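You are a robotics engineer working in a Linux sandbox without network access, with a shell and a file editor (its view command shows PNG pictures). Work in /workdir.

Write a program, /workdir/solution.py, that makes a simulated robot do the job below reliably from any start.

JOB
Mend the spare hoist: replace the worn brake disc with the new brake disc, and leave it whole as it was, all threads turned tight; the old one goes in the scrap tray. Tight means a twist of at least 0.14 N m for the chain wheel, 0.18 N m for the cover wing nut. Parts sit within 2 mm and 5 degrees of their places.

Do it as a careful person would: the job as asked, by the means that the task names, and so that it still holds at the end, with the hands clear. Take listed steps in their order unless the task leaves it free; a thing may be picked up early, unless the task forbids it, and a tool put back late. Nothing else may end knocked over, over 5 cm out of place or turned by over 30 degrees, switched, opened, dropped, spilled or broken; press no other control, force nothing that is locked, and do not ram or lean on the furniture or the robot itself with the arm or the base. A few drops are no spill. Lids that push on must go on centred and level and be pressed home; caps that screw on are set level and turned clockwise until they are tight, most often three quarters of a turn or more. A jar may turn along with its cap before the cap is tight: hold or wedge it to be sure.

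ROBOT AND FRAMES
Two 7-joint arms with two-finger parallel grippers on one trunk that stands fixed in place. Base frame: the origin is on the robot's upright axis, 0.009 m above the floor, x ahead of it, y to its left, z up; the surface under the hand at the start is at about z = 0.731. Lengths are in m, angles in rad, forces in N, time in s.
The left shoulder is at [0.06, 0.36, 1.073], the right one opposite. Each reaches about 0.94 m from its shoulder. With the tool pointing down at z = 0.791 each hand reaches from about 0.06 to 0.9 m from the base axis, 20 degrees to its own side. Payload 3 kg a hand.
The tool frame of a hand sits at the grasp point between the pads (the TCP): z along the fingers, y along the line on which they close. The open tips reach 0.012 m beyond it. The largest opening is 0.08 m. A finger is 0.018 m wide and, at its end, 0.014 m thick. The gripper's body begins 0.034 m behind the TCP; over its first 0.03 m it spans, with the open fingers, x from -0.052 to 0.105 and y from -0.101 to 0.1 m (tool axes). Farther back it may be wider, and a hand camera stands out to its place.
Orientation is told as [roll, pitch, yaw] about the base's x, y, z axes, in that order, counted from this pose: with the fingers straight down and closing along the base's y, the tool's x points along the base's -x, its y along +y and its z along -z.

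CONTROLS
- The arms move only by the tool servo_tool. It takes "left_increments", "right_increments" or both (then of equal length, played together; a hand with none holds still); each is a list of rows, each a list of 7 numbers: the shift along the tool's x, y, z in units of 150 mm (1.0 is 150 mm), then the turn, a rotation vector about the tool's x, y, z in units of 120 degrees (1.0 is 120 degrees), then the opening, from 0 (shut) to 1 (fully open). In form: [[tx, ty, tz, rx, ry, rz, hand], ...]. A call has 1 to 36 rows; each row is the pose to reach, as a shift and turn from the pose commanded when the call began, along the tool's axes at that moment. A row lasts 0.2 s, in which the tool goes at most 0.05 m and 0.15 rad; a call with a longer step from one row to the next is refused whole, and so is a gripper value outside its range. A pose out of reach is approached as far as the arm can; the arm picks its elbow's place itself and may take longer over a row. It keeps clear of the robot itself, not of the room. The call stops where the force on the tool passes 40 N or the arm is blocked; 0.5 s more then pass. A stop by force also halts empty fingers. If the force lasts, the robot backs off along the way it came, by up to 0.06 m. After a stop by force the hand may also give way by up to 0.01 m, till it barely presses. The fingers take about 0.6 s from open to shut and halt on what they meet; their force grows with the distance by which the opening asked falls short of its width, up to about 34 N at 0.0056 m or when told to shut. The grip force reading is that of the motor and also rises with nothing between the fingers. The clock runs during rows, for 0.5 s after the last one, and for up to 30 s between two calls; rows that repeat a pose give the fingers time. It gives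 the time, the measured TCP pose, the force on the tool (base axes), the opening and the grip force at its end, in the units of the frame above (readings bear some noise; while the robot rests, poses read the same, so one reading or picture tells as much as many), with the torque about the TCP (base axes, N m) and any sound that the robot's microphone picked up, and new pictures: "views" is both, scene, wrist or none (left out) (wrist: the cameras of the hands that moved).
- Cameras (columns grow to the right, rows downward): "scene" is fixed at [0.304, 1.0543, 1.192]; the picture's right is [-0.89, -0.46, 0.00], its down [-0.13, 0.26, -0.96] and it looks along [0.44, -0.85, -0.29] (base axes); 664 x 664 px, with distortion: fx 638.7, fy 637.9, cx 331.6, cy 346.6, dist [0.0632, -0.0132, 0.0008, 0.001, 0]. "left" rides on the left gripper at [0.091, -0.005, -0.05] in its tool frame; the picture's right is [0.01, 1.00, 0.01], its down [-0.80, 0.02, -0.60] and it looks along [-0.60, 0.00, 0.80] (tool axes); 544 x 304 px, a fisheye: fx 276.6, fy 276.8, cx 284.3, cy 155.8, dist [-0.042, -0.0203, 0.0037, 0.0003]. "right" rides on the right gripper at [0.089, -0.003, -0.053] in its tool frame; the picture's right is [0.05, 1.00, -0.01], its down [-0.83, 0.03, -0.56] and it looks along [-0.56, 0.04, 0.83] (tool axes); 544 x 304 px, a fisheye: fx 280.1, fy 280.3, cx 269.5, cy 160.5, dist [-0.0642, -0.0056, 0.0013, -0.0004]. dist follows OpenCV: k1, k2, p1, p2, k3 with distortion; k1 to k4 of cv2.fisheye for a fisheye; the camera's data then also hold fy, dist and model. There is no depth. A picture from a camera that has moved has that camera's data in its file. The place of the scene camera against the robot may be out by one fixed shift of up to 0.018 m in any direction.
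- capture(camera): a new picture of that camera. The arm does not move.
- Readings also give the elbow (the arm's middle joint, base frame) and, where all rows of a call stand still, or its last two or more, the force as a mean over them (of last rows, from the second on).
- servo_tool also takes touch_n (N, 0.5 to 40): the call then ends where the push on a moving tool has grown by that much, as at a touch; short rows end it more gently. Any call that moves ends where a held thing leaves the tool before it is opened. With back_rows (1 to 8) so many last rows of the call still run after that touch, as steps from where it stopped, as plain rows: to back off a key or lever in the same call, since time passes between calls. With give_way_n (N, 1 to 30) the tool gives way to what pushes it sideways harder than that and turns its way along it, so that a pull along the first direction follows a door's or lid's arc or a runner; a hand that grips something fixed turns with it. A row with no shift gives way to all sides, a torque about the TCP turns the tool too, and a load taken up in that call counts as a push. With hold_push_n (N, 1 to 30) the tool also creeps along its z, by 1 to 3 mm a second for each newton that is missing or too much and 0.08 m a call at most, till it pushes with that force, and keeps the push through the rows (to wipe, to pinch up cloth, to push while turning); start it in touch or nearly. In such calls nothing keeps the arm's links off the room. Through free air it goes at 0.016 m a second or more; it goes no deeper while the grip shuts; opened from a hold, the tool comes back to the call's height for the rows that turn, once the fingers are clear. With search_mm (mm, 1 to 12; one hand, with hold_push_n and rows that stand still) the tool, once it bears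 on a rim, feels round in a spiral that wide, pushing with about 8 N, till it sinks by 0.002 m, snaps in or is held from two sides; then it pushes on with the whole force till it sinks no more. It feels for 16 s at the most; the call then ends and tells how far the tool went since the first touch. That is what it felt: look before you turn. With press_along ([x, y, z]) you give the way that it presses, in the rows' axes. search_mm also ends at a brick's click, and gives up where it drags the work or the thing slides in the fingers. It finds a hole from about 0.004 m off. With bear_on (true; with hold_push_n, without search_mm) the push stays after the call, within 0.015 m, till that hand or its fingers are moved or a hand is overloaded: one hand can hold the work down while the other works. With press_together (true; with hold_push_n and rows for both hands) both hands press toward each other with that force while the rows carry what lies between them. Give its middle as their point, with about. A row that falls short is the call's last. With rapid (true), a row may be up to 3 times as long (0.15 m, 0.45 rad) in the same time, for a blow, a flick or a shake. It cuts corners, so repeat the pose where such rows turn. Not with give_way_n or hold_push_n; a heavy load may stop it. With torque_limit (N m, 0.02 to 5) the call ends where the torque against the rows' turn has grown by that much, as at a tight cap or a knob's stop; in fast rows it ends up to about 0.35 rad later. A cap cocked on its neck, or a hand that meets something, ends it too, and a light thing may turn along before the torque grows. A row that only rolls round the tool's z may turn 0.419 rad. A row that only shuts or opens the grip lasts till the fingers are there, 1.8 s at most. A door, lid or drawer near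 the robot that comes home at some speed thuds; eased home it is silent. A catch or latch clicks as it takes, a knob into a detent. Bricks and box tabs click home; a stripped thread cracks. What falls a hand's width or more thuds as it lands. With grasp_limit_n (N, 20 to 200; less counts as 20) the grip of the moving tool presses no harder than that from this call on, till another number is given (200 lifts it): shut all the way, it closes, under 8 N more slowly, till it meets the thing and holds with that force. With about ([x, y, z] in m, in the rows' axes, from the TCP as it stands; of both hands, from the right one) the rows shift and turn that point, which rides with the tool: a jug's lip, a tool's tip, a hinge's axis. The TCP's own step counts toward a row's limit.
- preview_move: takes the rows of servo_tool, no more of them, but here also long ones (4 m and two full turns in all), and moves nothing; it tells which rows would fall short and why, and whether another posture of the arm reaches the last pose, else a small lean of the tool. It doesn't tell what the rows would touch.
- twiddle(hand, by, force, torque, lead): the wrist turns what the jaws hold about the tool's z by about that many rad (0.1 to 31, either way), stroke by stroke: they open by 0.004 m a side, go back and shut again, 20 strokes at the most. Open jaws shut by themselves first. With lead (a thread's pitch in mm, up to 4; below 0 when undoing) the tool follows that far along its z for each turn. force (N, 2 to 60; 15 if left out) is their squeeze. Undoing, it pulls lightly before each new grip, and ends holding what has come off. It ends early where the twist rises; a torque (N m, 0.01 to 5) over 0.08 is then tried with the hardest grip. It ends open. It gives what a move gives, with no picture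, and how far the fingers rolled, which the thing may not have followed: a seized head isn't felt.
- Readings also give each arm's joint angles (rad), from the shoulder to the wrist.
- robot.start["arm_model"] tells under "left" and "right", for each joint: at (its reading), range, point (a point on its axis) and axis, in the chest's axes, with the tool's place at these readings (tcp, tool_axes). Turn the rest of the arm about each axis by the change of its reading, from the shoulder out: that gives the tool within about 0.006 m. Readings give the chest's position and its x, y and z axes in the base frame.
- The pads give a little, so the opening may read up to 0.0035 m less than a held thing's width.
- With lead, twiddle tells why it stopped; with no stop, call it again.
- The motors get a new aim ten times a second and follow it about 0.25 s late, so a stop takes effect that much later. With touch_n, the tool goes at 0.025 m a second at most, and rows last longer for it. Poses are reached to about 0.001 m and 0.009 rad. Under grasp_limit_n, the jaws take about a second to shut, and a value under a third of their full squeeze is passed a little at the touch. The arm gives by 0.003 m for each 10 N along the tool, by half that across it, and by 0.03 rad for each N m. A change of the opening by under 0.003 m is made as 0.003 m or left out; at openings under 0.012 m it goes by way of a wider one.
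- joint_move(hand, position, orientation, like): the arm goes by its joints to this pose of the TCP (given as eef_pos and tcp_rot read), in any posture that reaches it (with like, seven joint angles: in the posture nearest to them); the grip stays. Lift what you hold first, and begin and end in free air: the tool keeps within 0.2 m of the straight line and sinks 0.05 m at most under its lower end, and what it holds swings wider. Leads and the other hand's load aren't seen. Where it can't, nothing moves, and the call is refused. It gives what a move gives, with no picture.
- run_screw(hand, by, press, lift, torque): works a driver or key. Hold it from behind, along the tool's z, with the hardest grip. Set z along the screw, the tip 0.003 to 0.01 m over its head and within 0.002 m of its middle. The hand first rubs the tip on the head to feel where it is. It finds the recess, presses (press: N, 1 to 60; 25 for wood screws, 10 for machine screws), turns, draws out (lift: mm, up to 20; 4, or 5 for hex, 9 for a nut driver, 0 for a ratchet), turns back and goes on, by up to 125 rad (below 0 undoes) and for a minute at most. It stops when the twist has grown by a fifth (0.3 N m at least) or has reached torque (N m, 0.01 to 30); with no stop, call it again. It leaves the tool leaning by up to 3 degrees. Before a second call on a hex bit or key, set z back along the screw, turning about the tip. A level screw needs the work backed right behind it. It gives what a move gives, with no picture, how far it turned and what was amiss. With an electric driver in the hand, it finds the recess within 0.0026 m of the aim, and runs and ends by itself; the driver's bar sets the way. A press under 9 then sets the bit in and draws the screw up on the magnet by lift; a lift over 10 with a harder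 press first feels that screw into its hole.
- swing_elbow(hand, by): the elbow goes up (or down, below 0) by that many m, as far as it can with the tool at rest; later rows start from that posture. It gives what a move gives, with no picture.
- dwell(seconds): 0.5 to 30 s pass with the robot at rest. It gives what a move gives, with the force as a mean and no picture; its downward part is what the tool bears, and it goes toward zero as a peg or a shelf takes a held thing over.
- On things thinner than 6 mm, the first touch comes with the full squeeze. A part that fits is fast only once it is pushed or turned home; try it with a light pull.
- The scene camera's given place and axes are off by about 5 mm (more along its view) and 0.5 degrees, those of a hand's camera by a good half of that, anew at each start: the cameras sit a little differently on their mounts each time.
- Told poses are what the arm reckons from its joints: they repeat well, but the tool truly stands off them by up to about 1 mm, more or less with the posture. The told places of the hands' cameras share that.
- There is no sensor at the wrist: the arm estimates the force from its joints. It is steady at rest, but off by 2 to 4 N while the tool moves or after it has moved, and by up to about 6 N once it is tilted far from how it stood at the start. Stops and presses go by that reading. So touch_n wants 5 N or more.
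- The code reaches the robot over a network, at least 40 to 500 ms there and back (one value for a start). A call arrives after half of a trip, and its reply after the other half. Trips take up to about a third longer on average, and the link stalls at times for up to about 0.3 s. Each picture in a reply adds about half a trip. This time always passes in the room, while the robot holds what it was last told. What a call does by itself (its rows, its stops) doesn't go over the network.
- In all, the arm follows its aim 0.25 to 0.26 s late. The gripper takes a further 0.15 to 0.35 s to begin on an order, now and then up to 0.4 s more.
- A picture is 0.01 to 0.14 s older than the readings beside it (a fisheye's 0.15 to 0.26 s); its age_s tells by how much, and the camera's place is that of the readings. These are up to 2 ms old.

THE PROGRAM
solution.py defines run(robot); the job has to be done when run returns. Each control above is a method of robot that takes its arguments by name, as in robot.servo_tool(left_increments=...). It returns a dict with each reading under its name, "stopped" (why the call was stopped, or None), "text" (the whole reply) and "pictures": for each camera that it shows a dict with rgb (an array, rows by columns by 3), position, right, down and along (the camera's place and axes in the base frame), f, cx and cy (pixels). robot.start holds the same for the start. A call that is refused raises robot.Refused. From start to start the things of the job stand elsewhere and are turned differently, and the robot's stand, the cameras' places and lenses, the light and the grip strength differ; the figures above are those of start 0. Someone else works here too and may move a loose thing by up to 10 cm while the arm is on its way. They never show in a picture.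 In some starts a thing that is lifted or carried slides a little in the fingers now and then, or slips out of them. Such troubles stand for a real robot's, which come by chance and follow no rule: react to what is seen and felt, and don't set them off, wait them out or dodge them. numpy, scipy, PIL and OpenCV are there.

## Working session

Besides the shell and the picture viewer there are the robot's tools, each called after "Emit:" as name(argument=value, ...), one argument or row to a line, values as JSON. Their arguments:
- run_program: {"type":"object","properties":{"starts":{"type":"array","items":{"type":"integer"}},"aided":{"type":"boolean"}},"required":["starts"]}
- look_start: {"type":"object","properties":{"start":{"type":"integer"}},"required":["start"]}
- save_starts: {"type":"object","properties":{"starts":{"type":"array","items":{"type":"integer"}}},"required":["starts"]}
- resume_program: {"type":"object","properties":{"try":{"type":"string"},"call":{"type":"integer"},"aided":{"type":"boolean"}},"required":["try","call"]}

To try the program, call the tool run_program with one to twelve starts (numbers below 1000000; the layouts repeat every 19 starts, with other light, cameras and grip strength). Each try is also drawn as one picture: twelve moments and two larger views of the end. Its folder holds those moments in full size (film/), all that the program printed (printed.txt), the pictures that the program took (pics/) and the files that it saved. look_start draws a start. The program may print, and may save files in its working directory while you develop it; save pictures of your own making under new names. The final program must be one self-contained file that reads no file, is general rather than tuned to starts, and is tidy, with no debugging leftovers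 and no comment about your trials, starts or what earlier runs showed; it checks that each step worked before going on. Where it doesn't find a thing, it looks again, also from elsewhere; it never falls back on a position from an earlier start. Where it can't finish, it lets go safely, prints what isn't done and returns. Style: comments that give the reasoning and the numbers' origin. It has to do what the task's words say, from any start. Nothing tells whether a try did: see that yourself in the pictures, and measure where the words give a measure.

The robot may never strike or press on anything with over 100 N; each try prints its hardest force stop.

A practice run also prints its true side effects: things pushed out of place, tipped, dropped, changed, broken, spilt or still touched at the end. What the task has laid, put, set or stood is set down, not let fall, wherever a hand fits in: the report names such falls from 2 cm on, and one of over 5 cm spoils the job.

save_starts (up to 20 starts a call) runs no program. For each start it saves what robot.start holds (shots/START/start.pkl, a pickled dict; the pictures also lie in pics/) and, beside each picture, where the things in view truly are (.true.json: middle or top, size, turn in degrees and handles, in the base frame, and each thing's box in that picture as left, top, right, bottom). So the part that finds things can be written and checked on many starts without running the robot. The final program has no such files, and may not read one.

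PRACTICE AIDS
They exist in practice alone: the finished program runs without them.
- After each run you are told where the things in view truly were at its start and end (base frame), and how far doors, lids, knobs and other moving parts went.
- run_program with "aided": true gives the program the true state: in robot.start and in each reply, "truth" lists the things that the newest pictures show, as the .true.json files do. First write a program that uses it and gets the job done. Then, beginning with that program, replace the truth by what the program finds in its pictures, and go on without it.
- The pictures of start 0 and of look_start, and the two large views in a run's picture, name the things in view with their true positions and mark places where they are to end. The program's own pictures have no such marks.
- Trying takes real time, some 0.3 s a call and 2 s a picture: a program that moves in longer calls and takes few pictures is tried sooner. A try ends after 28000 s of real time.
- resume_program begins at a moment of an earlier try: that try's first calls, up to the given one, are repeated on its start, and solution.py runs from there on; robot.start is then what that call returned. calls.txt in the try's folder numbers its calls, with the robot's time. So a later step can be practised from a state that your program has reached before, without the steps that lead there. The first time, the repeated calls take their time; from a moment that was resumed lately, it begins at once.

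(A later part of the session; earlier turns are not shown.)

Emit:
run_program(
  starts=[3,14,11,9],
  aided=true,
)

```text
start 3: the program ran to its end; ended at 1455 s after 645 calls; force stops 0; side effects: hoist cover was dropped, not set down; hoist chain wheel was dropped, not set down; picture: runs/037_start3/film.png
truly, at the start (base frame, m): bronze backing ring middle [0.727, -0.095, 0.829], turned -94.0 degrees; ratchet middle [0.727, -0.095, 0.836], turned -94.0 degrees; new brake disc middle [0.703, 0.089, 0.761], turned 80.0 degrees; hoist cover middle [0.727, -0.095, 0.877], turned -94.0 degrees; chain wheel middle [0.727, -0.095, 0.863], turned -94.0 degrees; cover wing nut middle [0.731, -0.034, 0.883], turned 132.0 degrees; cover wing nut middle [0.722, -0.157, 0.881], turned -94.0 degrees; worn brake disc middle [0.727, -0.095, 0.843], turned -94.0 degrees; hoist scrap top [0.85, -0.327, 0.747], turned -98.0 degrees; disc rest middle [0.703, 0.089, 0.751], turned -100.0 degrees
truly, at the end (base frame, m): bronze backing ring middle [0.727, -0.095, 0.829], turned -94.0 degrees; ratchet middle [0.727, -0.095, 0.836], turned -94.0 degrees; new brake disc middle [0.703, 0.089, 0.761], turned 80.0 degrees; hoist cover middle [0.499, 0.155, 0.764], turned -96.0 degrees; chain wheel middle [0.505, -0.144, 0.759], turned -74.0 degrees; shaft cap middle [0.545, -0.154, 0.75], turned -140.0 degrees; cover wing nut middle [0.536, 0.014, 0.752], turned -108.0 degrees; cover wing nut middle [0.344, -0.25, 0.75], turned -6.0 degrees; worn brake disc middle [0.727, -0.095, 0.843], turned -94.0 degrees; hoist scrap top [0.85, -0.327, 0.747], turned -98.0 degrees
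Trouble with the wing nut: EMULATED DROP.
Trouble with the wing nut: the fingers did not close on it squarely.
Trouble with the wing nut: EMULATED DROP.
Trouble with the cover: EMULATED DROP.
Trouble with the shaft cap: EMULATED DROP.
Trouble with the chain wheel: EMULATED DROP.
Trouble with the chain wheel: the chain wheel is not to be seen.
Trouble with the chain wheel: the chain wheel is not to be seen.
Trouble with the chain wheel: the chain wheel is not to be seen.
Trouble with the chain wheel: the right hand met something on its way.
Trouble with the chain wheel: a move was refused: row 1 steps farther than a row can; nothing moved.
Stopped: a move was refused: row 1 steps farther than a row can; nothing moved. Not done: put aside the chain wheel, scrap the worn disc, lay on the new disc, screw on the chain wheel, press on the shaft cap, lay on the cover, screw on the wing nut, screw on the wing nut.
The right hand is not clear: a move was refused: row 1 steps farther than a row can; nothing moved.

start 14: the program ran to its end; ended at 2171 s after 817 calls; force stops 0; side effects: none; picture: runs/037_start14/film.png
truly, at the start (base frame, m): bronze backing ring middle [0.728, 0.088, 0.839], turned -97.0 degrees; ratchet middle [0.728, 0.088, 0.847], turned -97.0 degrees; new brake disc middle [0.798, 0.233, 0.767], turned -127.0 degrees; hoist cover middle [0.728, 0.088, 0.891], turned -97.0 degrees; chain wheel middle [0.728, 0.088, 0.875], turned -97.0 degrees; cover wing nut middle [0.735, 0.154, 0.895], turned -133.0 degrees; cover wing nut middle [0.72, 0.023, 0.897], turned -38.0 degrees; worn brake disc middle [0.728, 0.088, 0.854], turned -97.0 degrees; hoist scrap top [0.757, -0.297, 0.751], turned -143.0 degrees; disc rest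 middle [0.803, 0.235, 0.755], turned -106.0 degrees
truly, at the end (base frame, m): bronze backing ring middle [0.728, 0.089, 0.839], turned -96.0 degrees; ratchet middle [0.728, 0.089, 0.847], turned -96.0 degrees; new brake disc middle [0.728, 0.088, 0.854], turned -58.0 degrees; hoist cover middle [0.728, 0.089, 0.891], turned -97.0 degrees; chain wheel middle [0.728, 0.088, 0.875], turned -69.0 degrees; cover wing nut middle [0.735, 0.154, 0.894], turned -86.0 degrees; cover wing nut middle [0.72, 0.023, 0.894], turned -89.0 degrees; worn brake disc middle [0.758, -0.296, 0.754], turned -145.0 degrees; hoist scrap top [0.757, -0.297, 0.751], turned -143.0 degrees
Trouble with the wing nut: EMULATED DROP.
Trouble with the wing nut: the fingers did not close on it squarely.
Trouble with the wing nut: EMULATED DROP.
Trouble with the cover: EMULATED DROP.
Trouble with the shaft cap: EMULATED DROP.
Trouble with the chain wheel: EMULATED DROP.
Trouble with the worn disc: EMULATED DROP.
The hoist is mended.

start 11: the program ran to its end; ended at 1965 s after 916 calls; force stops 0; side effects: none; picture: runs/037_start11/film.png
truly, at the start (base frame, m): bronze backing ring middle [0.653, -0.028, 0.831], turned -92.0 degrees; ratchet middle [0.653, -0.028, 0.838], turned -92.0 degrees; new brake disc middle [0.609, 0.228, 0.763], turned 86.0 degrees; hoist cover middle [0.653, -0.028, 0.88], turned -92.0 degrees; chain wheel middle [0.653, -0.028, 0.865], turned -92.0 degrees; cover wing nut middle [0.655, 0.034, 0.884], turned 16.0 degrees; cover wing nut middle [0.651, -0.09, 0.885], turned -84.0 degrees; worn brake disc middle [0.653, -0.028, 0.846], turned -92.0 degrees; hoist scrap top [0.562, -0.351, 0.747], turned -128.0 degrees; scrap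 tray middle [0.562, -0.351, 0.757], turned -128.0 degrees; disc rest middle [0.612, 0.227, 0.752], turned -94.0 degrees
truly, at the end (base frame, m): bronze backing ring middle [0.653, -0.028, 0.831], turned -92.0 degrees; ratchet middle [0.653, -0.028, 0.838], turned -92.0 degrees; new brake disc middle [0.653, -0.028, 0.846], turned 66.0 degrees; hoist cover middle [0.653, -0.028, 0.88], turned -92.0 degrees; chain wheel middle [0.653, -0.028, 0.865], turned 166.0 degrees; cover wing nut middle [0.655, 0.034, 0.884], turned -107.0 degrees; cover wing nut middle [0.651, -0.09, 0.884], turned 5.0 degrees; worn brake disc middle [0.564, -0.349, 0.75], turned -144.0 degrees; hoist scrap top [0.562, -0.351, 0.747], turned -128.0 degrees; scrap tray middle [0.562, -0.351, 0.757], turned -128.0 degrees
Trouble with the wing nut: EMULATED DROP.
Trouble with the wing nut: the fingers did not close on it squarely.
Trouble with the wing nut: the wing nut is not to be seen.
Trouble with the wing nut: EMULATED DROP.
Trouble with the cover: EMULATED DROP.
Trouble with the shaft cap: EMULATED DROP.
Trouble with the chain wheel: it slipped out of the right hand.
Trouble with the worn disc: EMULATED DROP.
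The hoist is mended.

start 9: the program ran to its end; ended at 709 s after 334 calls; force stops 0; side effects: none; picture: runs/037_start9/film.png
truly, at the start (base frame, m): bronze backing ring middle [0.692, 0.134, 0.819], turned -89.0 degrees; ratchet middle [0.692, 0.134, 0.826], turned -89.0 degrees; new brake disc middle [0.567, 0.267, 0.751], turned 71.0 degrees; hoist cover middle [0.692, 0.134, 0.867], turned -89.0 degrees; chain wheel middle [0.692, 0.134, 0.852], turned -89.0 degrees; cover wing nut middle [0.69, 0.196, 0.87], turned -89.0 degrees; cover wing nut middle [0.693, 0.072, 0.871], turned 9.0 degrees; hoist scrap top [0.626, -0.168, 0.735], turned -67.0 degrees; disc rest middle [0.568, 0.263, 0.74], turned -123.0 degrees; scrap tray middle [0.626, -0.168, 0.745], turned -67.0 degrees
truly, at the end (base frame, m): bronze backing ring middle [0.692, 0.134, 0.819], turned -89.0 degrees; ratchet middle [0.692, 0.134, 0.826], turned -89.0 degrees; new brake disc middle [0.567, 0.266, 0.751], turned 71.0 degrees; hoist cover middle [0.692, 0.134, 0.867], turned -89.0 degrees; chain wheel middle [0.692, 0.134, 0.852], turned -89.0 degrees; cover wing nut middle [0.776, 0.473, 0.739], turned 54.0 degrees; cover wing nut middle [0.693, 0.072, 0.871], turned 9.0 degrees; hoist scrap top [0.626, -0.168, 0.735], turned -67.0 degrees
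Trouble with the wing nut: EMULATED DROP.
Trouble with the wing nut: the fingers did not close on it squarely.
Trouble with the wing nut: the wing nut is not to be seen.
Trouble with the wing nut: the wing nut is not to be seen.
Trouble with the wing nut: the left hand met something on its way.
Trouble with the wing nut: the left hand met something on its way.
Stopped: every try with the wing nut failed. Not done: put aside the wing nut, put aside the wing nut, put aside the cover, put aside the shaft cap, put aside the chain wheel, scrap the worn disc, lay on the new disc, screw on the chain wheel, press on the shaft cap, lay on the cover, screw on the wing nut, screw on the wing nut.
```

```bash
cd /workdir && wc -l src/*.py && cat src/a_head.py src/d_arm.py
```

```text
   41 src/a_head.py
  188 src/b_vision.py
   71 src/c_kinds.py
  183 src/d_arm.py
  333 src/e_bench.py
  268 src/f_job.py
 1084 total
"""Replace the worn brake disc of the spare hoist.

As on the leaflet, the two wing nuts, the cover, the shaft cap and the chain
wheel come off and are stood on the table; the worn disc goes into the scrap
tray, the new one takes its seat, and the rest goes back in reverse order.

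Things are found by matching their edges in the hand cameras' pictures. Every
grip is checked by its width, every seat by touch, every thread by its twist.
"""

from dataclasses import dataclass, replace
from itertools import product
from operator import itemgetter

import cv2
import numpy as np
from scipy.optimize import least_squares
from scipy.spatial import ConvexHull
from scipy.spatial.transform import Rotation

UP = np.array([0.0, 0.0, 1.0])


class Trouble(Exception):
    """A step did not work."""


def about_z(angle):
    return Rotation.from_euler("z", angle).as_matrix()


def nearest(angle, target, period=2 * np.pi):
    """The angle, give or take whole periods, that lies closest to `target`."""
    return target + (angle - target + period / 2) % period - period / 2


def apart(a, b):
    """The distance between points as seen from above."""
    return np.linalg.norm(a[..., :2] - b[..., :2], axis=-1)


# --------------------------------------------------------------------------
# The arms
# --------------------------------------------------------------------------

DOWN = np.diag([-1.0, 1.0, -1.0])  # The tool's axes with the fingers straight down.
WIDE_OPEN = 0.08
ROW_UNITS = np.r_[[0.15] * 3, [np.radians(120)] * 3, WIDE_OPEN]
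TIP = 0.0128  # How far the shut fingertips reach beyond the TCP.
WRIST = 0.2  # How far the wrist lies behind the TCP.
REACH = 0.78  # How far from its shoulder, seen from above, the wrist gets with ease.


def attitude(yaw, lean):
    """The tool's axes, turned by `yaw` and leaning so that the camera's side rises."""
    return about_z(yaw) @ DOWN @ Rotation.from_euler("y", lean).as_matrix()


def to_wrist(yaw, lean):
    return -WRIST * attitude(yaw, lean)[:, 2]


class Arm:
    """One arm. A pose is [x, y, z, yaw, lean, opening], with the yaw not wrapped.

    Rows count from the commanded pose, which the robot does not tell, and the
    measured one is up to 0.5 mm off it by friction. So the commanded pose is
    kept here by reckoning (`aim`) and only drawn toward the readings.
    """

    def __init__(self, robot, side):
        self.robot, self.side = robot, side
        self.sign = 1 if side == "left" else -1
        self.shoulder = np.array([0.06, 0.36 * self.sign])
        self.middle_yaw = -1.2 * self.sign  # Over the hoist, the last joint is then in the middle of its range.
        self.read(robot.start)
        closing, fingers = self.axes[:, 1], self.axes[:, 2]
        yaw = nearest(np.arctan2(-closing[0], closing[1]), self.middle_yaw)
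        self.aim = np.r_[self.position, yaw, np.arctan2(self.axes[2, 0], -fingers[2]), min(self.width, WIDE_OPEN)]
        self.aim_axes = self.axes
        self.plan = []
        self.mount = np.zeros(6)  # How its camera sits off the told pose.
        self.dome = None  # The top of the hoist by its own reckoning, which is a millimetre off the other's.

    def read(self, reply):
        self.reply = reply
        self.position, turn, self.force, self.torque, self.width = (
            np.array(reply[f"{self.side}_{name}"])
            for name in ("eef_pos", "tcp_rot", "force", "ft_torque", "grip_width"))
        self.axes = Rotation.from_euler("xyz", turn).as_matrix() @ DOWN

    @property
    def yaw(self):
        return nearest(np.arctan2(-self.axes[0, 1], self.axes[1, 1]), self.aim[3])

    def bearing(self, at):
        return np.arctan2(*(at[:2] - self.shoulder)[::-1])

    def within_reach(self, at, yaw, lean):
        """This place of the TCP, drawn toward the shoulder if need be."""
        out = (at + to_wrist(yaw, lean))[:2] - self.shoulder
        return at - np.r_[out, 0] * max(0, 1 - REACH / np.linalg.norm(out))

    def then(self, at=None, z=None, yaw=None, lean=None, opening=None, step=0.04, turn=0.14, rest=0):
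        """Add a leg to the plan, in rows of at most `step` and `turn`, and `rest` still rows.

        It is the wrist that goes straight, so all of a leg is within reach if its ends are.
        """
        start = self.plan[-1] if self.plan else self.aim
        goal = start.copy()
        if at is not None:
            goal[:len(at)] = at
        for index, value in enumerate((z, yaw, lean, opening), 2):
            if value is not None:
                goal[index] = value
        change = goal - start
        swing = WRIST * abs(change[3]) * max(start[4], goal[4])
        rows = int(np.ceil(max((np.linalg.norm(change[:3]) + swing) / step, np.hypot(*change[3:5]) / turn, 1)))
        for share in np.minimum(np.arange(1, rows + rest + 1) / rows, 1):
            pose = np.r_[start[:5] + share * change[:5], goal[5]]
            pose[:3] += (1 - share) * to_wrist(*start[3:5]) + share * to_wrist(*goal[3:5]) - to_wrist(*pose[3:5])
            self.plan.append(pose)
        return self

    def play(self, **options):
        """Carry out the plan; False if it was stopped."""
        plan, self.plan = np.array(self.plan), []
        while len(plan):
            poses, plan = plan[:36], plan[36:]
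            try:
                self.read(self.robot.servo_tool(**{f"{self.side}_increments": self.rows(poses)}, **options))
            except self.robot.Refused as refusal:
                raise Trouble(f"a move was refused: {refusal}") from refusal
            if self.reply["stopped"]:
                self.take_stop(poses)
                return False
            self.aim, self.aim_axes = poses[-1].copy(), attitude(*poses[-1, 3:5])
        return True

    def rows(self, poses):
        rows, turn = [], np.zeros(3)
        for pose in poses:
            last, turn = turn, Rotation.from_matrix(self.aim_axes.T @ attitude(*pose[3:5])).as_rotvec()
            if turn @ last < -1:  # Past half a turn the rotation vector flips; carry it on instead.
                turn *= 1 - 2 * np.pi / np.linalg.norm(turn)
            shift = self.aim_axes.T @ (pose - self.aim)[:3]
            rows.append((np.r_[shift, turn, pose[5]] / ROW_UNITS).tolist())
        return rows

    def take_stop(self, poses):
        """After a stop the robot aims at where the tool got to: on the rows' line after a touch, else as measured."""
        moving = np.ptp(np.vstack([self.aim, poses])[:, :4], axis=0) > 1e-5
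        misses = [np.linalg.norm(pose[:3] - self.position) + 0.1 * np.linalg.norm(attitude(*pose[3:5]) - self.axes)
                  for pose in poses]
        self.aim = poses[np.argmin(misses)].copy()
        self.aim[:4] = np.where(moving, np.r_[self.position, self.yaw], self.aim[:4])
        self.aim_axes = attitude(*self.aim[3:5])
        if "row's line" not in self.reply["stopped"]:
            self.trim(1.0)
        if "left the tool" in self.reply["stopped"]:
            raise Trouble(f"it slipped out of the {self.side} hand")

    def trim(self, share):
        """Draw the reckoned aim toward the measured pose."""
        self.aim[:3] += share * (self.position - self.aim[:3])
        miss = Rotation.from_matrix(self.aim_axes.T @ self.axes).as_rotvec()
        self.aim_axes = self.aim_axes @ Rotation.from_rotvec(share * miss).as_matrix()

    def go(self, **options):
        """Carry out a plan that ends in free air, and see to it that the tool gets there."""
        goal = self.plan[-1]
        for _ in range(4):
            if not self.then(goal, rest=1).play(**options):
                raise Trouble(f"the {self.side} hand met something on its way")
            arrived = (np.linalg.norm(self.position - goal[:3]) < 0.0015
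                       and np.abs(self.axes - attitude(*goal[3:5])).max() < 0.02)
            self.trim(0.4 if arrived else 0.9)
            if arrived:
                return
        raise Trouble(f"the {self.side} hand cannot reach {goal[:3].round(3)}")

    def creep(self):
        """Like `go`, but slowly, and stopped by a light touch."""
        self.go(touch_n=12)

    def touch(self, lowest):
        """Feel downward; the TCP's height at the touch.

        The force estimate is noisy, so a stop only counts once it repeats.
        """
        last = np.inf
        while not self.then(z=lowest - 0.004, step=0.0012).play(touch_n=5.5):  # The arm gives 4 mm for that force.
            if last - self.position[2] < 0.0007:
                return self.position[2]
            last = self.position[2]
        raise Trouble(f"the {self.side} hand felt nothing beneath it")

    def open_to(self, opening):
        """Set the fingers and wait for them: the gripper may begin most of a second late."""
        for _ in range(3):
            self.then(opening=opening).play()
            if abs(self.width - opening) < 0.003:
                break
        return self

    def twist(self):
        """The mean reading of the twist against a clockwise turn; it jitters while the fingers hold something fast."""
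        return np.mean([self.robot.dwell(seconds=0.5)[f"{self.side}_ft_torque"][2] for _ in range(4)])

    def unwind(self):
        """Bring the three joints that twist the arm back to zero, with the tool where it is, pointing straight down."""
        like = np.array(self.reply[f"{self.side}_joint angles"]) * [0, 0, 0, 1, 0, 1, 0]
        try:
            self.read(self.robot.joint_move(hand=self.side, position=self.aim[:3].tolist(), orientation=[0, 0, 0],
                                            like=like.tolist()))
        except self.robot.Refused as refusal:
            print(f"The {self.side} arm keeps its posture: {refusal}")
        self.trim(1.0)

    def look(self):
        self.then(rest=3).play()  # The picture is up to 0.26 s older than the pose that comes with it.
        return View(self.robot.capture(camera=self.side)["pictures"][self.side], self.mount)
```

```bash
cd /workdir && cat src/e_bench.py
```

```text
# --------------------------------------------------------------------------
# The bench: moving about and finding things
# --------------------------------------------------------------------------

# Points on the hand, in the tool's axes: its wide body, the plug and the camera on its sides, the wrist.
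HAND = np.array([(x, y, z) for x in (-0.03, 0.03) for y in np.linspace(-0.1, 0.1, 11) for z in (-0.034, -0.1)]
                + [(x, y, -0.05) for x in (-0.052, 0.105) for y in (-0.025, 0.025)]
                + [(x, y, z) for x, y in circle(0.045, sides=12) for z in np.linspace(-0.22, -0.1, 7)])
# The hoist from above as circles (x along the studs, y, radius): its body, its two posts, its hook.
FOOTPRINT = np.array([(0, 0, 0.06), (STUD, 0, 0.015), (-STUD, 0, 0.015), (0, 0.095, 0.03)])
# Poses over the dome (x, y, z, yaw, lean; mirrored for the right arm). Seeing the cover
# from all round tells an error in the camera's mount apart from the cover's own place.
SURVEY = [(-0.02, 0, 0.13, 0, 0), (0, 0, 0.07, 1.3, 0), (0, 0.06, 0.06, 0, 0), (0, -0.06, 0.06, 0, 0),
          (0, 0, 0.07, -1.57, 0), (0, 0, 0.05, -3.14, 0.2), (-0.04, 0, 0.06, -3.14, 0.57)]
LOOKOUTS = (0.58, 0.2), (0.64, 0.3), (0.62, 0.14), (0.5, 0.3)  # For the left hand; mirrored for the right.
VANTAGES = np.array([(0, 0, 0), (-0.2, 0, 0), (0, 0.25, 0), (0, -0.25, 0)])  # Where to look for what is missing.
VEERS = 0, 0, 0.8, -0.8, 1.6, -1.6  # Each further try comes from another side, in case something is in the way.
TOLD_TABLE = 0.731  # Good to a centimetre.
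HEADROOM = 0.06  # With the TCP this far over the dome, any held part clears the hoist.


class Part:
    """One part: its kind, the arm that handles it, its seat, and where its foot is now."""

    def __init__(self, kind, arm, scale, yaw=0.0, aside=np.zeros(3)):
        self.kind, self.arm, self.scale = kind, arm, scale
        self.seat = arm.dome + scale * (aside + kind.seat * UP)
        self.place, self.yaw = self.seat.copy(), yaw
        self.width = kind.width * scale
        self.opening = self.width + kind.play
        self.spot = None  # Where it waits on the table.
        self.entry = 0.0  # How far above its seat its thread or fit takes hold.
        self.hold = None  # While it is held: the hand's yaw against its own.
        self.left_at = arm.middle_yaw  # The hand's yaw when it last let go.
        self.setbacks = 0  # How often the present step has failed.

    @property
    def on_axis(self):
        return apart(self.place, self.seat) < 0.004

    @property
    def axis(self):
        """The places where it may be on its shaft or stud."""
        return self.seat + np.outer(np.arange(0, 0.02, 0.001), UP)

    def tcp(self, foot, yaw, lean):
        """Where the TCP is when it holds the part with its foot at `foot`."""
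        if self.kind.lean:
            return foot - attitude(yaw, lean) @ PINCH
        return foot + (self.kind.tips * self.scale + TIP) * UP


class Bench:
    """The arms, and what is known of the things before them."""

    def __init__(self, robot):
        self.arms = Arm(robot, "left"), Arm(robot, "right")
        self.busy = set(self.arms)
        self.travel_height = 1.05
        self.scale, self.stud_yaw = 1.0, 0.0
        self.table = self.dome = self.tray = None
        self.parts = []

    # ---- Moving about

    def nearer_arm(self, place):
        return min(self.arms, key=lambda arm: apart(place, arm.shoulder))

    def reachable(self, places):
        """Those places that a hand gets to. The parts pictured on the upright leaflet seem to lie beyond them."""
        places = np.reshape(places, (-1, 3))
        return places[np.min([apart(places, arm.shoulder) for arm in self.arms], 0) < REACH + 0.1]

    def retire(self, arm):
        """Take an arm back to its own side."""
        arm.then(z=max(arm.aim[2], self.travel_height)).then([0.38, 0.48 * arm.sign, 1.1], yaw=0, lean=0).go()
        self.busy.discard(arm)

    def travel(self, arm, at, yaw, lean=0.0, opening=None):
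        """Go up, across above the hoist, and gently down to `at`; or straight there if it is hardly aside."""
        for other in self.busy - {arm}:
            self.retire(other)
        self.busy.add(arm)
        if apart(arm.aim, at) + 0.1 * np.abs(arm.aim[3:5] - [yaw, lean]).sum() > 0.015:
            arm.then(z=max(arm.aim[2], self.travel_height))
            arm.then(at, z=max(at[2], self.travel_height), yaw=yaw, lean=lean, opening=opening).go()
        arm.then(at, yaw=yaw, lean=lean, opening=opening).creep()

    def limber_up(self, arm):
        """Give an arm a fresh posture.

        As it works, its first and third joints wind up against each other. At
        this place the upper arm stands upright, so they unwind with the tool at rest.
        """
        self.travel(arm, np.r_[arm.shoulder + [0.555, 0], 1.1], 0)
        arm.unwind()

    def clear_yaw(self, arm, at, lean, wish, period=ROUND):
        """A yaw that keeps the hand off the hoist and within reach: if it can, `wish` or whole periods from it."""
        def cost(yaw):
            points = (at - arm.dome + HAND @ attitude(yaw, lean).T) @ about_z(self.stud_yaw) / self.scale
            gap = np.maximum((apart(points[:, None], FOOTPRINT) - FOOTPRINT[:, 2]).min(1), points[:, 2] + 0.015).min()
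            short = apart(at, arm.within_reach(at, yaw, lean))
            askew, away = (abs(nearest(yaw, wish, whole) - wish) for whole in (period, 2 * np.pi))
            return 1000 * (max(0.015 - gap, 0) + short) + 8 * askew + away

        # The last joint turns 2.86 rad either way from 45 degrees inward of the arm's own direction.
        middle = arm.bearing(at) - arm.sign * np.pi / 4
        yaws = wish + ROUND * np.arange(-64, 65)
        return min(yaws[abs(yaws - middle) < 2.86], key=cost)

    @staticmethod
    def leaning_yaw(arm, place):
        """A leaning hand leans toward the robot, but 30 degrees off: in line with the forearm the wrist would lock."""
        return arm.bearing(place) - arm.sign * np.radians(150)

    def grip_yaw(self, part):
        """The hand's yaw for taking a part."""
        arm, kind = part.arm, part.kind
        if part.on_axis and kind.lean:  # The hand has room only between the studs.
            return nearest(self.stud_yaw + np.pi / 2, -np.pi * arm.sign, np.pi)
        if part.on_axis:
            return nearest(part.yaw + kind.across, arm.middle_yaw, kind.period)
        easiest = self.leaning_yaw(arm, part.place) if kind.lean else part.left_at
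        wish = nearest(part.yaw + kind.across, easiest + VEERS[part.setbacks], kind.period)
        return self.clear_yaw(arm, part.tcp(part.place, wish, kind.lean), kind.lean, wish, kind.period)

    def allot_spots(self, parts, taken):
        """Give each part a place on the bare table between the hoist and the robot, well apart from all else."""
        for part in parts:
            offsets = np.mgrid[-0.29:-0.185:0.01, -0.3:0.305:0.01].reshape(2, -1).T
            spots = self.dome[:2] + offsets
            crowding = np.maximum(apart(spots, part.arm.shoulder) + 0.1 - REACH, 0)  # It may get moved by 0.1 m.
            for place, room in taken:
                crowding += np.maximum(max(part.kind.room, room) - apart(spots, place), 0)
            part.spot = np.r_[spots[np.argmin(20 * crowding + np.linalg.norm(offsets, axis=1))], self.table]
            taken = taken + [(part.spot, part.kind.room)]

    # ---- Finding things

    def overview(self, x, y):
        """Find the hoist, the tray and the new disc roughly, with both hands high up; the disc's place."""
        self.busy, views = set(self.arms), []
        for arm in sorted(self.arms, key=lambda arm: abs(arm.aim[1])):
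            arm.then([x, y * arm.sign, 1.12], yaw=0, lean=0.22, opening=0).go()  # Shut fingers hide least.
            views.append(arm.look())
        foot = TOLD_TABLE - TABLE + COVER.seat
        places = [grid_about([0.68, 0, foot + rise], 0.3, 0.003) for rise in np.arange(-0.02, 0.035, 0.01)]
        merit, place, yaw = match(views, COVER, 1.0, places)
        if merit < 0.15:
            raise Trouble("the hoist is not to be seen")
        self.dome, self.stud_yaw = place + COVER.height * UP, nearest(yaw, -np.pi / 2, np.pi)
        self.table, self.travel_height = self.dome[2] + TABLE, self.dome[2] + HEADROOM
        trays = [(apart(tray, view.eye), tray) for view in views for tray in self.trays_in(view, self.dome, 0.55)]
        if not trays:
            raise Trouble("the scrap tray is not to be seen")
        self.tray = min(trays, key=lambda found: found[0])[1]
        places = [grid_about([0.68, 0, self.table + REST + rise], 0.5, 0.003) for rise in (-0.01, 0.01)]
        merit, disc, _ = max((match([view], NEW_DISC, 1.0, self.reachable(places)) for view in views), key=MERIT)
        if merit < 0.15:
            raise Trouble("the new disc is not to be seen")
        return disc

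    def view_hoist(self, arm):
        views = []
        for x, y, z, yaw, lean in SURVEY:
            at = arm.within_reach(self.dome + [x, y, z], yaw * arm.sign, lean)
            self.travel(arm, at, yaw * arm.sign, lean, WIDE_OPEN)
            views.append(arm.look())
        return views

    def feel_dome(self, arm):
        """All heights count from the dome's top, so it is felt at three spots."""
        self.travel(arm, self.dome + (TIP + 0.03) * UP, arm.middle_yaw, opening=0)
        heights = []
        for aside in circle(0.004, sides=3):
            arm.then(self.dome[:2] + aside).go()
            heights.append(arm.touch(self.dome[2] + TIP - 0.02))
            arm.then(z=heights[-1] + 0.012)
        self.dome[2] = np.median(heights) - TIP
        self.travel_height = self.dome[2] + HEADROOM
        arm.then(z=self.travel_height).go()

    def measure_hoist(self, arm, views):
        """Find the cover in one arm's views, and with it that arm's camera mount; the cover's yaw and scale."""
        def best_state(scale, mount, places, yaws):
            merit, place, yaw = match([view.remount(mount) for view in views], COVER, scale, places, yaws)
            return np.r_[merit, place, yaw, scale, mount]

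        def refine(state):
            for _ in range(3):
                state[2] = self.dome[2] + state[4] * COVER.seat
                state = fit(views, COVER, state, [0.01, 0.01, 0.0005, 0.1, 0.04] + [0.003] * 3 + [0.006] * 3)
            return best_state(state[4], state[5:], state[:3], [state[3]])

        shifts = np.linspace(-0.008, 0.008, 5)  # A camera sits about 3 mm off its told place, at worst thrice that.
        guesses = [best_state(scale, np.r_[right, down, np.zeros(4)],
                              grid_about(self.dome + scale * COVER.seat * UP, 0.02, 0.002), [self.stud_yaw])
                   for scale, right, down in product((0.92, 0.96, 1.0, 1.04, 1.08), shifts, shifts)]
        for guess in sorted(guesses, key=MERIT, reverse=True)[:5]:
            merit, x, y, _, yaw, scale, *mount = refine(guess[1:])
            if merit > 0.33:  # The cover's own edges give about 0.5, wrong ones half of that at most.
                arm.dome, arm.mount = np.r_[x, y, self.dome[2]], np.array(mount)
                return yaw, scale
        raise Trouble("the hoist's cover is not to be made out")

    def find_nut(self, side, views):
        """The wing nut on one stud, with the way its wings point and how far it sits short of tight."""
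        stud = side * STUD * about_z(self.stud_yaw)[:, 0]
        nut = Part(NUT, self.nearer_arm(self.dome + stud), self.scale, aside=stud)
        merit, place, yaw = match(views[nut.arm], NUT, self.scale, [nut.seat + 0.001 * k * UP for k in range(5)])
        if merit < 0.12:
            raise Trouble("a wing nut is not to be seen on its stud")
        state = fit(views[nut.arm], NUT, np.r_[place, yaw, self.scale], [0.001, 0.001, 0.002, 0.2, 0])
        nut.seat[:2], nut.place, nut.yaw = state[:2], state[:3], state[3]
        return nut

    def list_parts(self, disc):
        """Measure the hoist and list its parts in the order in which they come off, then the new disc."""
        main = self.nearer_arm(self.dome)
        views = {arm: self.view_hoist(arm) for arm in sorted(self.arms, key=lambda arm: arm is main)}
        self.feel_dome(main)
        self.stud_yaw, self.scale = np.mean([self.measure_hoist(arm, views[arm]) for arm in self.arms], 0)
        self.dome, self.table = main.dome, self.dome[2] + TABLE * self.scale
        nuts = [self.find_nut(side, views) for side in (-1, 1)]
        cover, cap, wheel = (Part(kind, main, self.scale, self.stud_yaw) for kind in (COVER, CAP, WHEEL))
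        worn = Part(WORN_DISC, self.nearer_arm(self.tray), self.scale)
        new = Part(NEW_DISC, self.nearer_arm(disc), self.scale)
        new.place = np.r_[disc[:2], self.table + REST]
        self.locate(new)
        self.parts = [*nuts, cover, cap, wheel, worn, new]
        self.allot_spots([wheel, cap, *nuts, cover, new, worn], [(new.place, 0.17), (self.tray, 0.17)])

    def survey(self):
        """Find everything, beginning anew from another lookout if something is missing."""
        for lookout in LOOKOUTS:
            try:
                return self.list_parts(self.overview(*lookout))
            except Trouble as trouble:
                print(f"Looking again, as {trouble}.")
            for arm in self.arms:
                self.retire(arm)
        raise Trouble("the things for the job were not all found")

    def trays_in(self, view, about, span):
        """The middles of the red rectangles of a tray's size in a view; seen aslant, its walls add to that."""
        step = 0.002
        grid = grid_about(np.r_[about[:2], self.table + TRAY_RIM], span, step)
        red = view.tinted(grid, REDDISH)
        # The hoist and its cover are much the same colour.
        for top in [self.dome] + [part.place + COVER.height * UP for part in self.parts if part.kind is COVER]:
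            red &= ~Prism(circle(0.085, sides=12), TABLE, 0).hides(grid - top, view.eye - top)
        trays = []
        for outline in cv2.findContours(red.astype(np.uint8), cv2.RETR_EXTERNAL, cv2.CHAIN_APPROX_SIMPLE)[0]:
            middle, sides, _ = cv2.minAreaRect(outline)
            if (np.abs(step * np.sort(sides) - [0.116, 0.141]).max() < 0.028
                    and cv2.contourArea(outline) > 0.78 * np.prod(sides)):
                trays.append(np.r_[grid[0, 0, :2] + step * np.array(middle), self.table + TRAY_FLOOR])
        return trays

    def locate_tray(self, arm):
        """See where the tray is now. The camera looks straight down, and ahead of what the hand holds."""
        yaw, lean = self.leaning_yaw(arm, self.tray), WORN_DISC.lean
        for shift in [VANTAGES[0], *VANTAGES / 2]:
            at = np.r_[self.tray[:2], self.travel_height] + about_z(yaw) @ [0.07, 0, 0] + shift
            self.travel(arm, arm.within_reach(at, yaw, lean), yaw, lean)
            view = arm.look()
            for tray in self.trays_in(view, self.tray, 0.25):
                moved, self.tray = apart(tray, self.tray), tray
                if moved < 0.025:
                    return view
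        raise Trouble("the scrap tray is not to be seen")

    def look_closely(self, part):
        """Look at a part from the posture in which it will be taken; whether it is about where it was thought."""
        arm, kind = part.arm, part.kind
        for _ in range(3):
            yaw = self.grip_yaw(part)
            at = part.tcp(part.place, yaw, kind.lean) + 0.06 * UP
            self.travel(arm, arm.within_reach(at, yaw, kind.lean), yaw, kind.lean, WIDE_OPEN)
            views = [arm.look()]
            places, free = (part.axis, UP) if part.on_axis else (grid_about(part.place, 0.025, 0.001), 1 - UP)
            merit, place, yaw = match(views, kind, self.scale, self.vacant(part, places))
            if merit < kind.merit:
                return False
            state = fit(views, kind, np.r_[place, yaw, self.scale], [*0.002 * free, 0.1, 0])
            moved = apart(state, part.place)
            part.place, part.yaw = state[:3], nearest(state[3], part.yaw, kind.period)
            if moved < 0.01:
                return True
        return False

    def vacant(self, part, places):
        """Those places at which a part would not overlap its twin: the other nut, or the other disc."""
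        places = np.reshape(places, (-1, 3))
        for other in self.parts:
            if other is not part and other.kind.shape is part.kind.shape:
                places = places[apart(places, other.place) > 0.8 * part.width]
        return places

    def resting_places(self, part, about):
        """Where a lost part may have come to rest: round about, on its shaft or stud, or, a nut, on the cover."""
        levels = [0, TRAY_FLOOR, REST] if part.kind.lean else [0]
        around = self.reachable([grid_about(np.r_[about[:2], self.table + level], 0.16, 0.002) for level in levels])
        places = [around[apart(around, self.dome) > 0.09], part.axis]
        if part.kind is NUT:
            flange = grid_about(np.r_[self.dome[:2], part.seat[2]], STUD, 0.002)
            places.append(flange[abs(apart(flange, self.dome) - 0.045) < 0.012])
        return self.vacant(part, np.vstack(places))

    def look_round(self, part, about):
        """Look for a part from above, in two pictures; whether anything there is like it."""
        arm, views = part.arm, []
        for aside in (-0.06, 0.06):  # The hand stays this side of the hoist, as the tall leaflet stands behind it.
            at = np.r_[min(about[0], self.dome[0]) - 0.03, about[1] + aside, self.travel_height + 0.02]
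            self.travel(arm, arm.within_reach(at, 0, 0.25), 0, 0.25, WIDE_OPEN)
            views.append(arm.look())
        merit, part.place, yaw = match(views, part.kind, self.scale, self.resting_places(part, about))
        part.yaw = nearest(yaw, part.yaw, part.kind.period)
        return merit > 0.1

    def locate(self, part):
        """Find a part: where it was left, or else round about."""
        last = part.place
        if self.look_closely(part):
            return
        for shift in VANTAGES:
            if self.look_round(part, last + shift) and self.look_closely(part):
                return
        part.place = last
        raise Trouble(f"the {part.kind.name} is not to be seen")
```

```bash
cd /workdir && cat src/f_job.py
```

```text
# --------------------------------------------------------------------------
# The job
# --------------------------------------------------------------------------

LONGEST_THREAD = 0.024
SEATED = 0.002


class Job(Bench):
    # ---- Taking and leaving parts

    @staticmethod
    def shut(part):
        arm = part.arm
        arm.then(opening=0).play(grasp_limit_n=part.kind.squeeze)
        if abs(arm.width - part.width) > 0.0025:
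            raise Trouble("the fingers did not close on it squarely")
        if part.hold is None:
            part.hold = arm.aim[3] - part.yaw

    @staticmethod
    def let_go(part):
        arm = part.arm
        if part.hold is not None:
            part.yaw, part.left_at, part.hold = arm.aim[3] - part.hold, arm.aim[3], None
        return arm.open_to(part.opening)

    def feel_top(self, part, foot, yaw):
        """Come down on a part with the fingertips; how much higher it stands than with its foot at `foot`."""
        arm, kind = part.arm, part.kind
        top = part.tcp(foot + (kind.height - kind.tips) * self.scale * UP, yaw, kind.lean)
        self.travel(arm, top + 0.012 * UP, yaw, kind.lean, kind.feel * self.scale)
        return arm.touch(top[2] - 0.005) - top[2]

    @staticmethod
    def comes_up(part):
        """Pull lightly at the held part; if it stays where it is, ease off again."""
        arm, height, before = part.arm, part.arm.aim[2], part.arm.position[2]
        arm.then(z=height + part.kind.pull, rest=2).play()
        if arm.position[2] - before > 0.002:
            return True
        arm.then(z=height, rest=1)
        return False

    def straddle_disc(self, disc, at, yaw):
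        """A disc is so thin that the fingers go by its felt top, to just above what it lies on."""
        arm, rise = disc.arm, self.feel_top(disc, disc.place, yaw)
        if disc.on_axis and disc.place[2] + rise < disc.seat[2] - 0.004:  # That was the bare ratchet.
            disc.place = np.r_[self.dome[:2] - [0.12, 0], self.table]
            raise Trouble("it is not on the shaft")
        arm.then(z=arm.aim[2] + 0.003).open_to(disc.opening)
        arm.then(at + (max(rise, -0.001) + 0.0003) * UP, step=0.0012, rest=2).play()

    def take_up(self, part):
        """Take a part from wherever it is and lift it above the hoist."""
        arm, kind = part.arm, part.kind
        if part.setbacks or kind.lean:
            self.limber_up(arm)
        if not part.on_axis or (part.setbacks and not kind.lean):  # On the dark ratchet a disc is felt, not seen.
            self.locate(part)
        yaw = self.grip_yaw(part)
        at = part.tcp(part.place, yaw, kind.lean)
        if kind.lean:
            self.straddle_disc(part, at, yaw)
        else:
            self.travel(arm, at + 0.03 * UP, yaw, opening=part.opening + (0 if part.on_axis else 0.008))
            arm.then(at).creep()
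        if kind is NUT:  # Where the hand had to stand askew, the closing fingers turn the wings into line.
            part.yaw = yaw
        self.shut(part)
        if kind.pitch and part.on_axis:
            self.unscrew(part)
        arm.then(z=min(arm.aim[2] + 0.05, self.travel_height), step=0.005).then(z=self.travel_height).go()
        self.shut(part)

    def set_down(self, part, place, lean):
        """Lower the held part until it stands at `place`, and leave it there."""
        arm = part.arm
        wish = self.leaning_yaw(arm, place) if lean else arm.aim[3]
        yaw = self.clear_yaw(arm, part.tcp(place, wish, lean), lean, wish)
        at = part.tcp(place, yaw, lean)
        self.travel(arm, at + 0.025 * UP, yaw, lean)
        arm.touch(at[2] - 0.008)
        part.place = place
        self.let_go(part).then(z=arm.aim[2] + 0.05, step=0.015).go()

    def put_aside(self, part):
        self.take_up(part)
        self.set_down(part, part.spot, 0)
        self.locate(part)

    def scrap(self, disc):
        self.take_up(disc)
        self.locate_tray(disc.arm)
        self.set_down(disc, self.tray, np.radians(22))  # Leaning more, the hand would bear on the tray's rim.
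        view = self.locate_tray(disc.arm)
        if match([view], disc.kind, self.scale, grid_about(self.tray, 0.035, 0.001))[0] < disc.kind.merit:
            raise Trouble("it is not to be seen in the tray")

    # ---- Threads

    def grip_anew(self, part, yaw):
        """Let go, roll the hand to `yaw` above the part, and take it again."""
        at = part.tcp(np.r_[part.seat[:2], max(part.place[2], part.seat[2])], yaw, 0)
        arm = self.let_go(part).then(at + part.kind.hop * UP, rest=1)
        arm.then(yaw=yaw, turn=0.4, rest=1).then(at, step=0.012).go()
        self.shut(part)

    @staticmethod
    def turn_to(part, yaw, turn=0.4, **options):
        """Turn a part on its thread, following its rise or fall; False if the turn was stopped."""
        arm, first = part.arm, part.arm.aim[3]
        lead = part.kind.pitch / (2 * np.pi) * UP
        foot = np.maximum(part.place + lead * (yaw - first), part.seat)
        done = arm.then(z=part.tcp(foot, yaw, 0)[2], yaw=yaw, turn=turn, rest=1).play(**options)
        part.place = part.place + lead * (arm.aim[3] - first)
        return done

    def unscrew(self, part):
        """Undo the held part by half turns until it lifts, noting how long its thread is."""
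        arm = part.arm
        while part.place[2] - part.seat[2] < LONGEST_THREAD:
            self.turn_to(part, arm.middle_yaw + np.pi / 2)
            if self.comes_up(part):
                part.entry = part.entry or part.place[2] - part.seat[2]
                return
            self.grip_anew(part, arm.aim[3] - np.pi)
        raise Trouble("it does not come off")

    def start_thread(self, part):
        """Set the held part on its thread and give it half a turn under a light push."""
        arm = part.arm
        self.slip_on(part, arm.middle_yaw + np.pi / 2)
        # If the part sits off the TCP, half a turn carries the TCP to the other side of the axis.
        opposite, height = 2 * part.seat - arm.position, arm.position[2] - part.kind.pitch / 2
        arm.then(z=arm.aim[2] - 0.002).then(opposite, z=height - 0.002, yaw=arm.middle_yaw - np.pi / 2).play()
        arm.then(z=max(height, arm.position[2]), rest=1).play()
        part.place = part.place - part.kind.pitch / 2 * UP
        if self.comes_up(part):
            raise Trouble("its thread did not catch")

    def twists_tight(self, part):
        """Turn on a little and let go; whether that was against enough twist. If not, take hold again.

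        Each move leaves another bias of up to 0.3 N m in the reading, so the
        twist is taken as the reading's drop when only the fingers open.
        """
        arm = part.arm
        self.turn_to(part, arm.aim[3] - 1.5 * part.kind.notch, 0.02)
        if arm.twist() - self.let_go(part).twist() >= part.kind.tight:
            return True
        self.shut(part)
        return False

    def screw_on(self, part):
        arm, kind = part.arm, part.kind
        self.take_up(part)
        self.start_thread(part)
        last = arm.middle_yaw - np.pi / 2
        while part.place[2] > part.seat[2] - 0.005:
            if arm.aim[3] < last + 0.3:
                self.grip_anew(part, arm.aim[3] + np.pi)
            # The last turn is slow: a hand that is stopped at speed overshoots, slips, and drags the part back.
            far = part.place[2] > part.seat[2] + kind.pitch + 0.001
            turn, limit = (0.4, 0.5) if far else (kind.notch, kind.tight - 0.05)
            if not self.turn_to(part, last, turn, torque_limit=limit) and self.twists_tight(part):
                return self.check_seat(part, nearest(part.yaw + np.pi / 2, arm.middle_yaw, np.pi))
        raise Trouble("it does not get tight")

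    # ---- Seats

    def slip_on(self, part, yaw):
        """Lower the held part over its shaft or studs, feeling round for the hole if it stops short."""
        arm, lean = part.arm, part.kind.lean
        part.place = part.seat + part.entry * UP
        rest = part.tcp(part.place, yaw, lean)
        self.travel(arm, rest + (arm.dome[2] + 0.008 - part.place[2]) * UP, yaw, lean)
        arm.then(rest[:2]).go()
        arm.touch(rest[2] - 0.008)
        for _ in range(2):
            if arm.position[2] > rest[2] + 0.0015:
                arm.then(rest=2).play(search_mm=5, hold_push_n=8, press_along=(-arm.aim_axes[2]).tolist())
                arm.trim(1.0)
        if arm.position[2] > rest[2] + 0.005:
            raise Trouble("it does not go on")

    def check_seat(self, part, yaw):
        """Feel whether a part's top is as low as it should be."""
        part.place = part.seat + self.feel_top(part, part.seat, yaw) * UP
        part.arm.then(z=self.travel_height, step=0.015).go()
        if part.place[2] > part.seat[2] + SEATED:
            raise Trouble("it is not down on its seat")

    def lay_on(self, part):
        """Put the new disc or the cover on its seat, the cover the same way round as it was."""
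        arm = part.arm
        self.take_up(part)
        part.place = part.seat
        yaw = self.grip_yaw(part) if part.kind.lean else nearest(self.stud_yaw + part.hold, arm.middle_yaw)
        self.slip_on(part, yaw)
        self.let_go(part).then(z=arm.aim[2] + 0.025, step=0.01).go()
        self.check_seat(part, yaw)

    def press_on(self, cap):
        """Set the cap on the shaft and press it home with the fingertips; a push fit takes up to 25 N."""
        arm = cap.arm
        self.take_up(cap)
        cap.entry = 0.0013  # The last of its way is the push fit.
        self.slip_on(cap, arm.middle_yaw)
        self.let_go(cap).then(z=arm.aim[2] + 0.025, step=0.01).go()
        if self.feel_top(cap, cap.seat, arm.middle_yaw) < 0.004:
            for _ in range(8):
                arm.then(z=arm.aim[2] - 0.003, rest=2).play()
                if arm.force[2] > 30 or "snap" in arm.reply["text"]:
                    break
        arm.then(z=arm.position[2] + 0.012).go()
        self.check_seat(cap, arm.middle_yaw)

    # ---- The whole

    def free_hand(self, part):
        """After trouble: stand a loose part on the table, let go of a fast one, and lift the hand."""
        arm = part.arm
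        if part.hold is not None and self.comes_up(part):
            if arm.width > 0.003:
                arm.then(z=max(arm.aim[2], self.travel_height), step=0.01).go()
                return self.set_down(part, part.spot, part.kind.lean)
            stayed = apart(arm.position, part.place) < 0.02
            part.place = np.r_[arm.position[:2], part.place[2] if stayed else self.table]
        self.let_go(part).then(z=max(arm.aim[2], self.travel_height), step=0.015).go()

    def carry_out(self, step, part):
        """Do a step, beginning anew from wherever the part is if it fails."""
        for attempt in range(len(VEERS)):
            part.setbacks = attempt
            try:
                if attempt:
                    self.free_hand(part)
                return step(part)
            except Trouble as trouble:
                print(f"Trouble with the {part.kind.name}: {trouble}.")
        self.free_hand(part)
        raise Trouble(f"every try with the {part.kind.name} failed")

    def steps(self):
        *nuts, cover, cap, wheel, worn, new = self.parts
        return [*((self.put_aside, part) for part in (*nuts, cover, cap, wheel)),
                (self.scrap, worn), (self.lay_on, new), (self.screw_on, wheel), (self.press_on, cap),
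                (self.lay_on, cover), *((self.screw_on, nut) for nut in nuts)]


def run(robot):
    job, steps = Job(robot), []
    try:
        job.survey()
        steps = job.steps()
        while steps:
            job.carry_out(*steps[0])
            del steps[0]
        print("The hoist is mended.")
    except Trouble as trouble:
        undone = [f"{step.__name__.replace('_', ' ')} the {part.kind.name}" for step, part in steps]
        print(f"Stopped: {trouble}. Not done: {', '.join(undone) or 'the whole job'}.")
    for arm in job.arms:
        try:
            job.retire(arm)
        except Trouble as trouble:
            print(f"The {arm.side} hand is not clear: {trouble}.")
```

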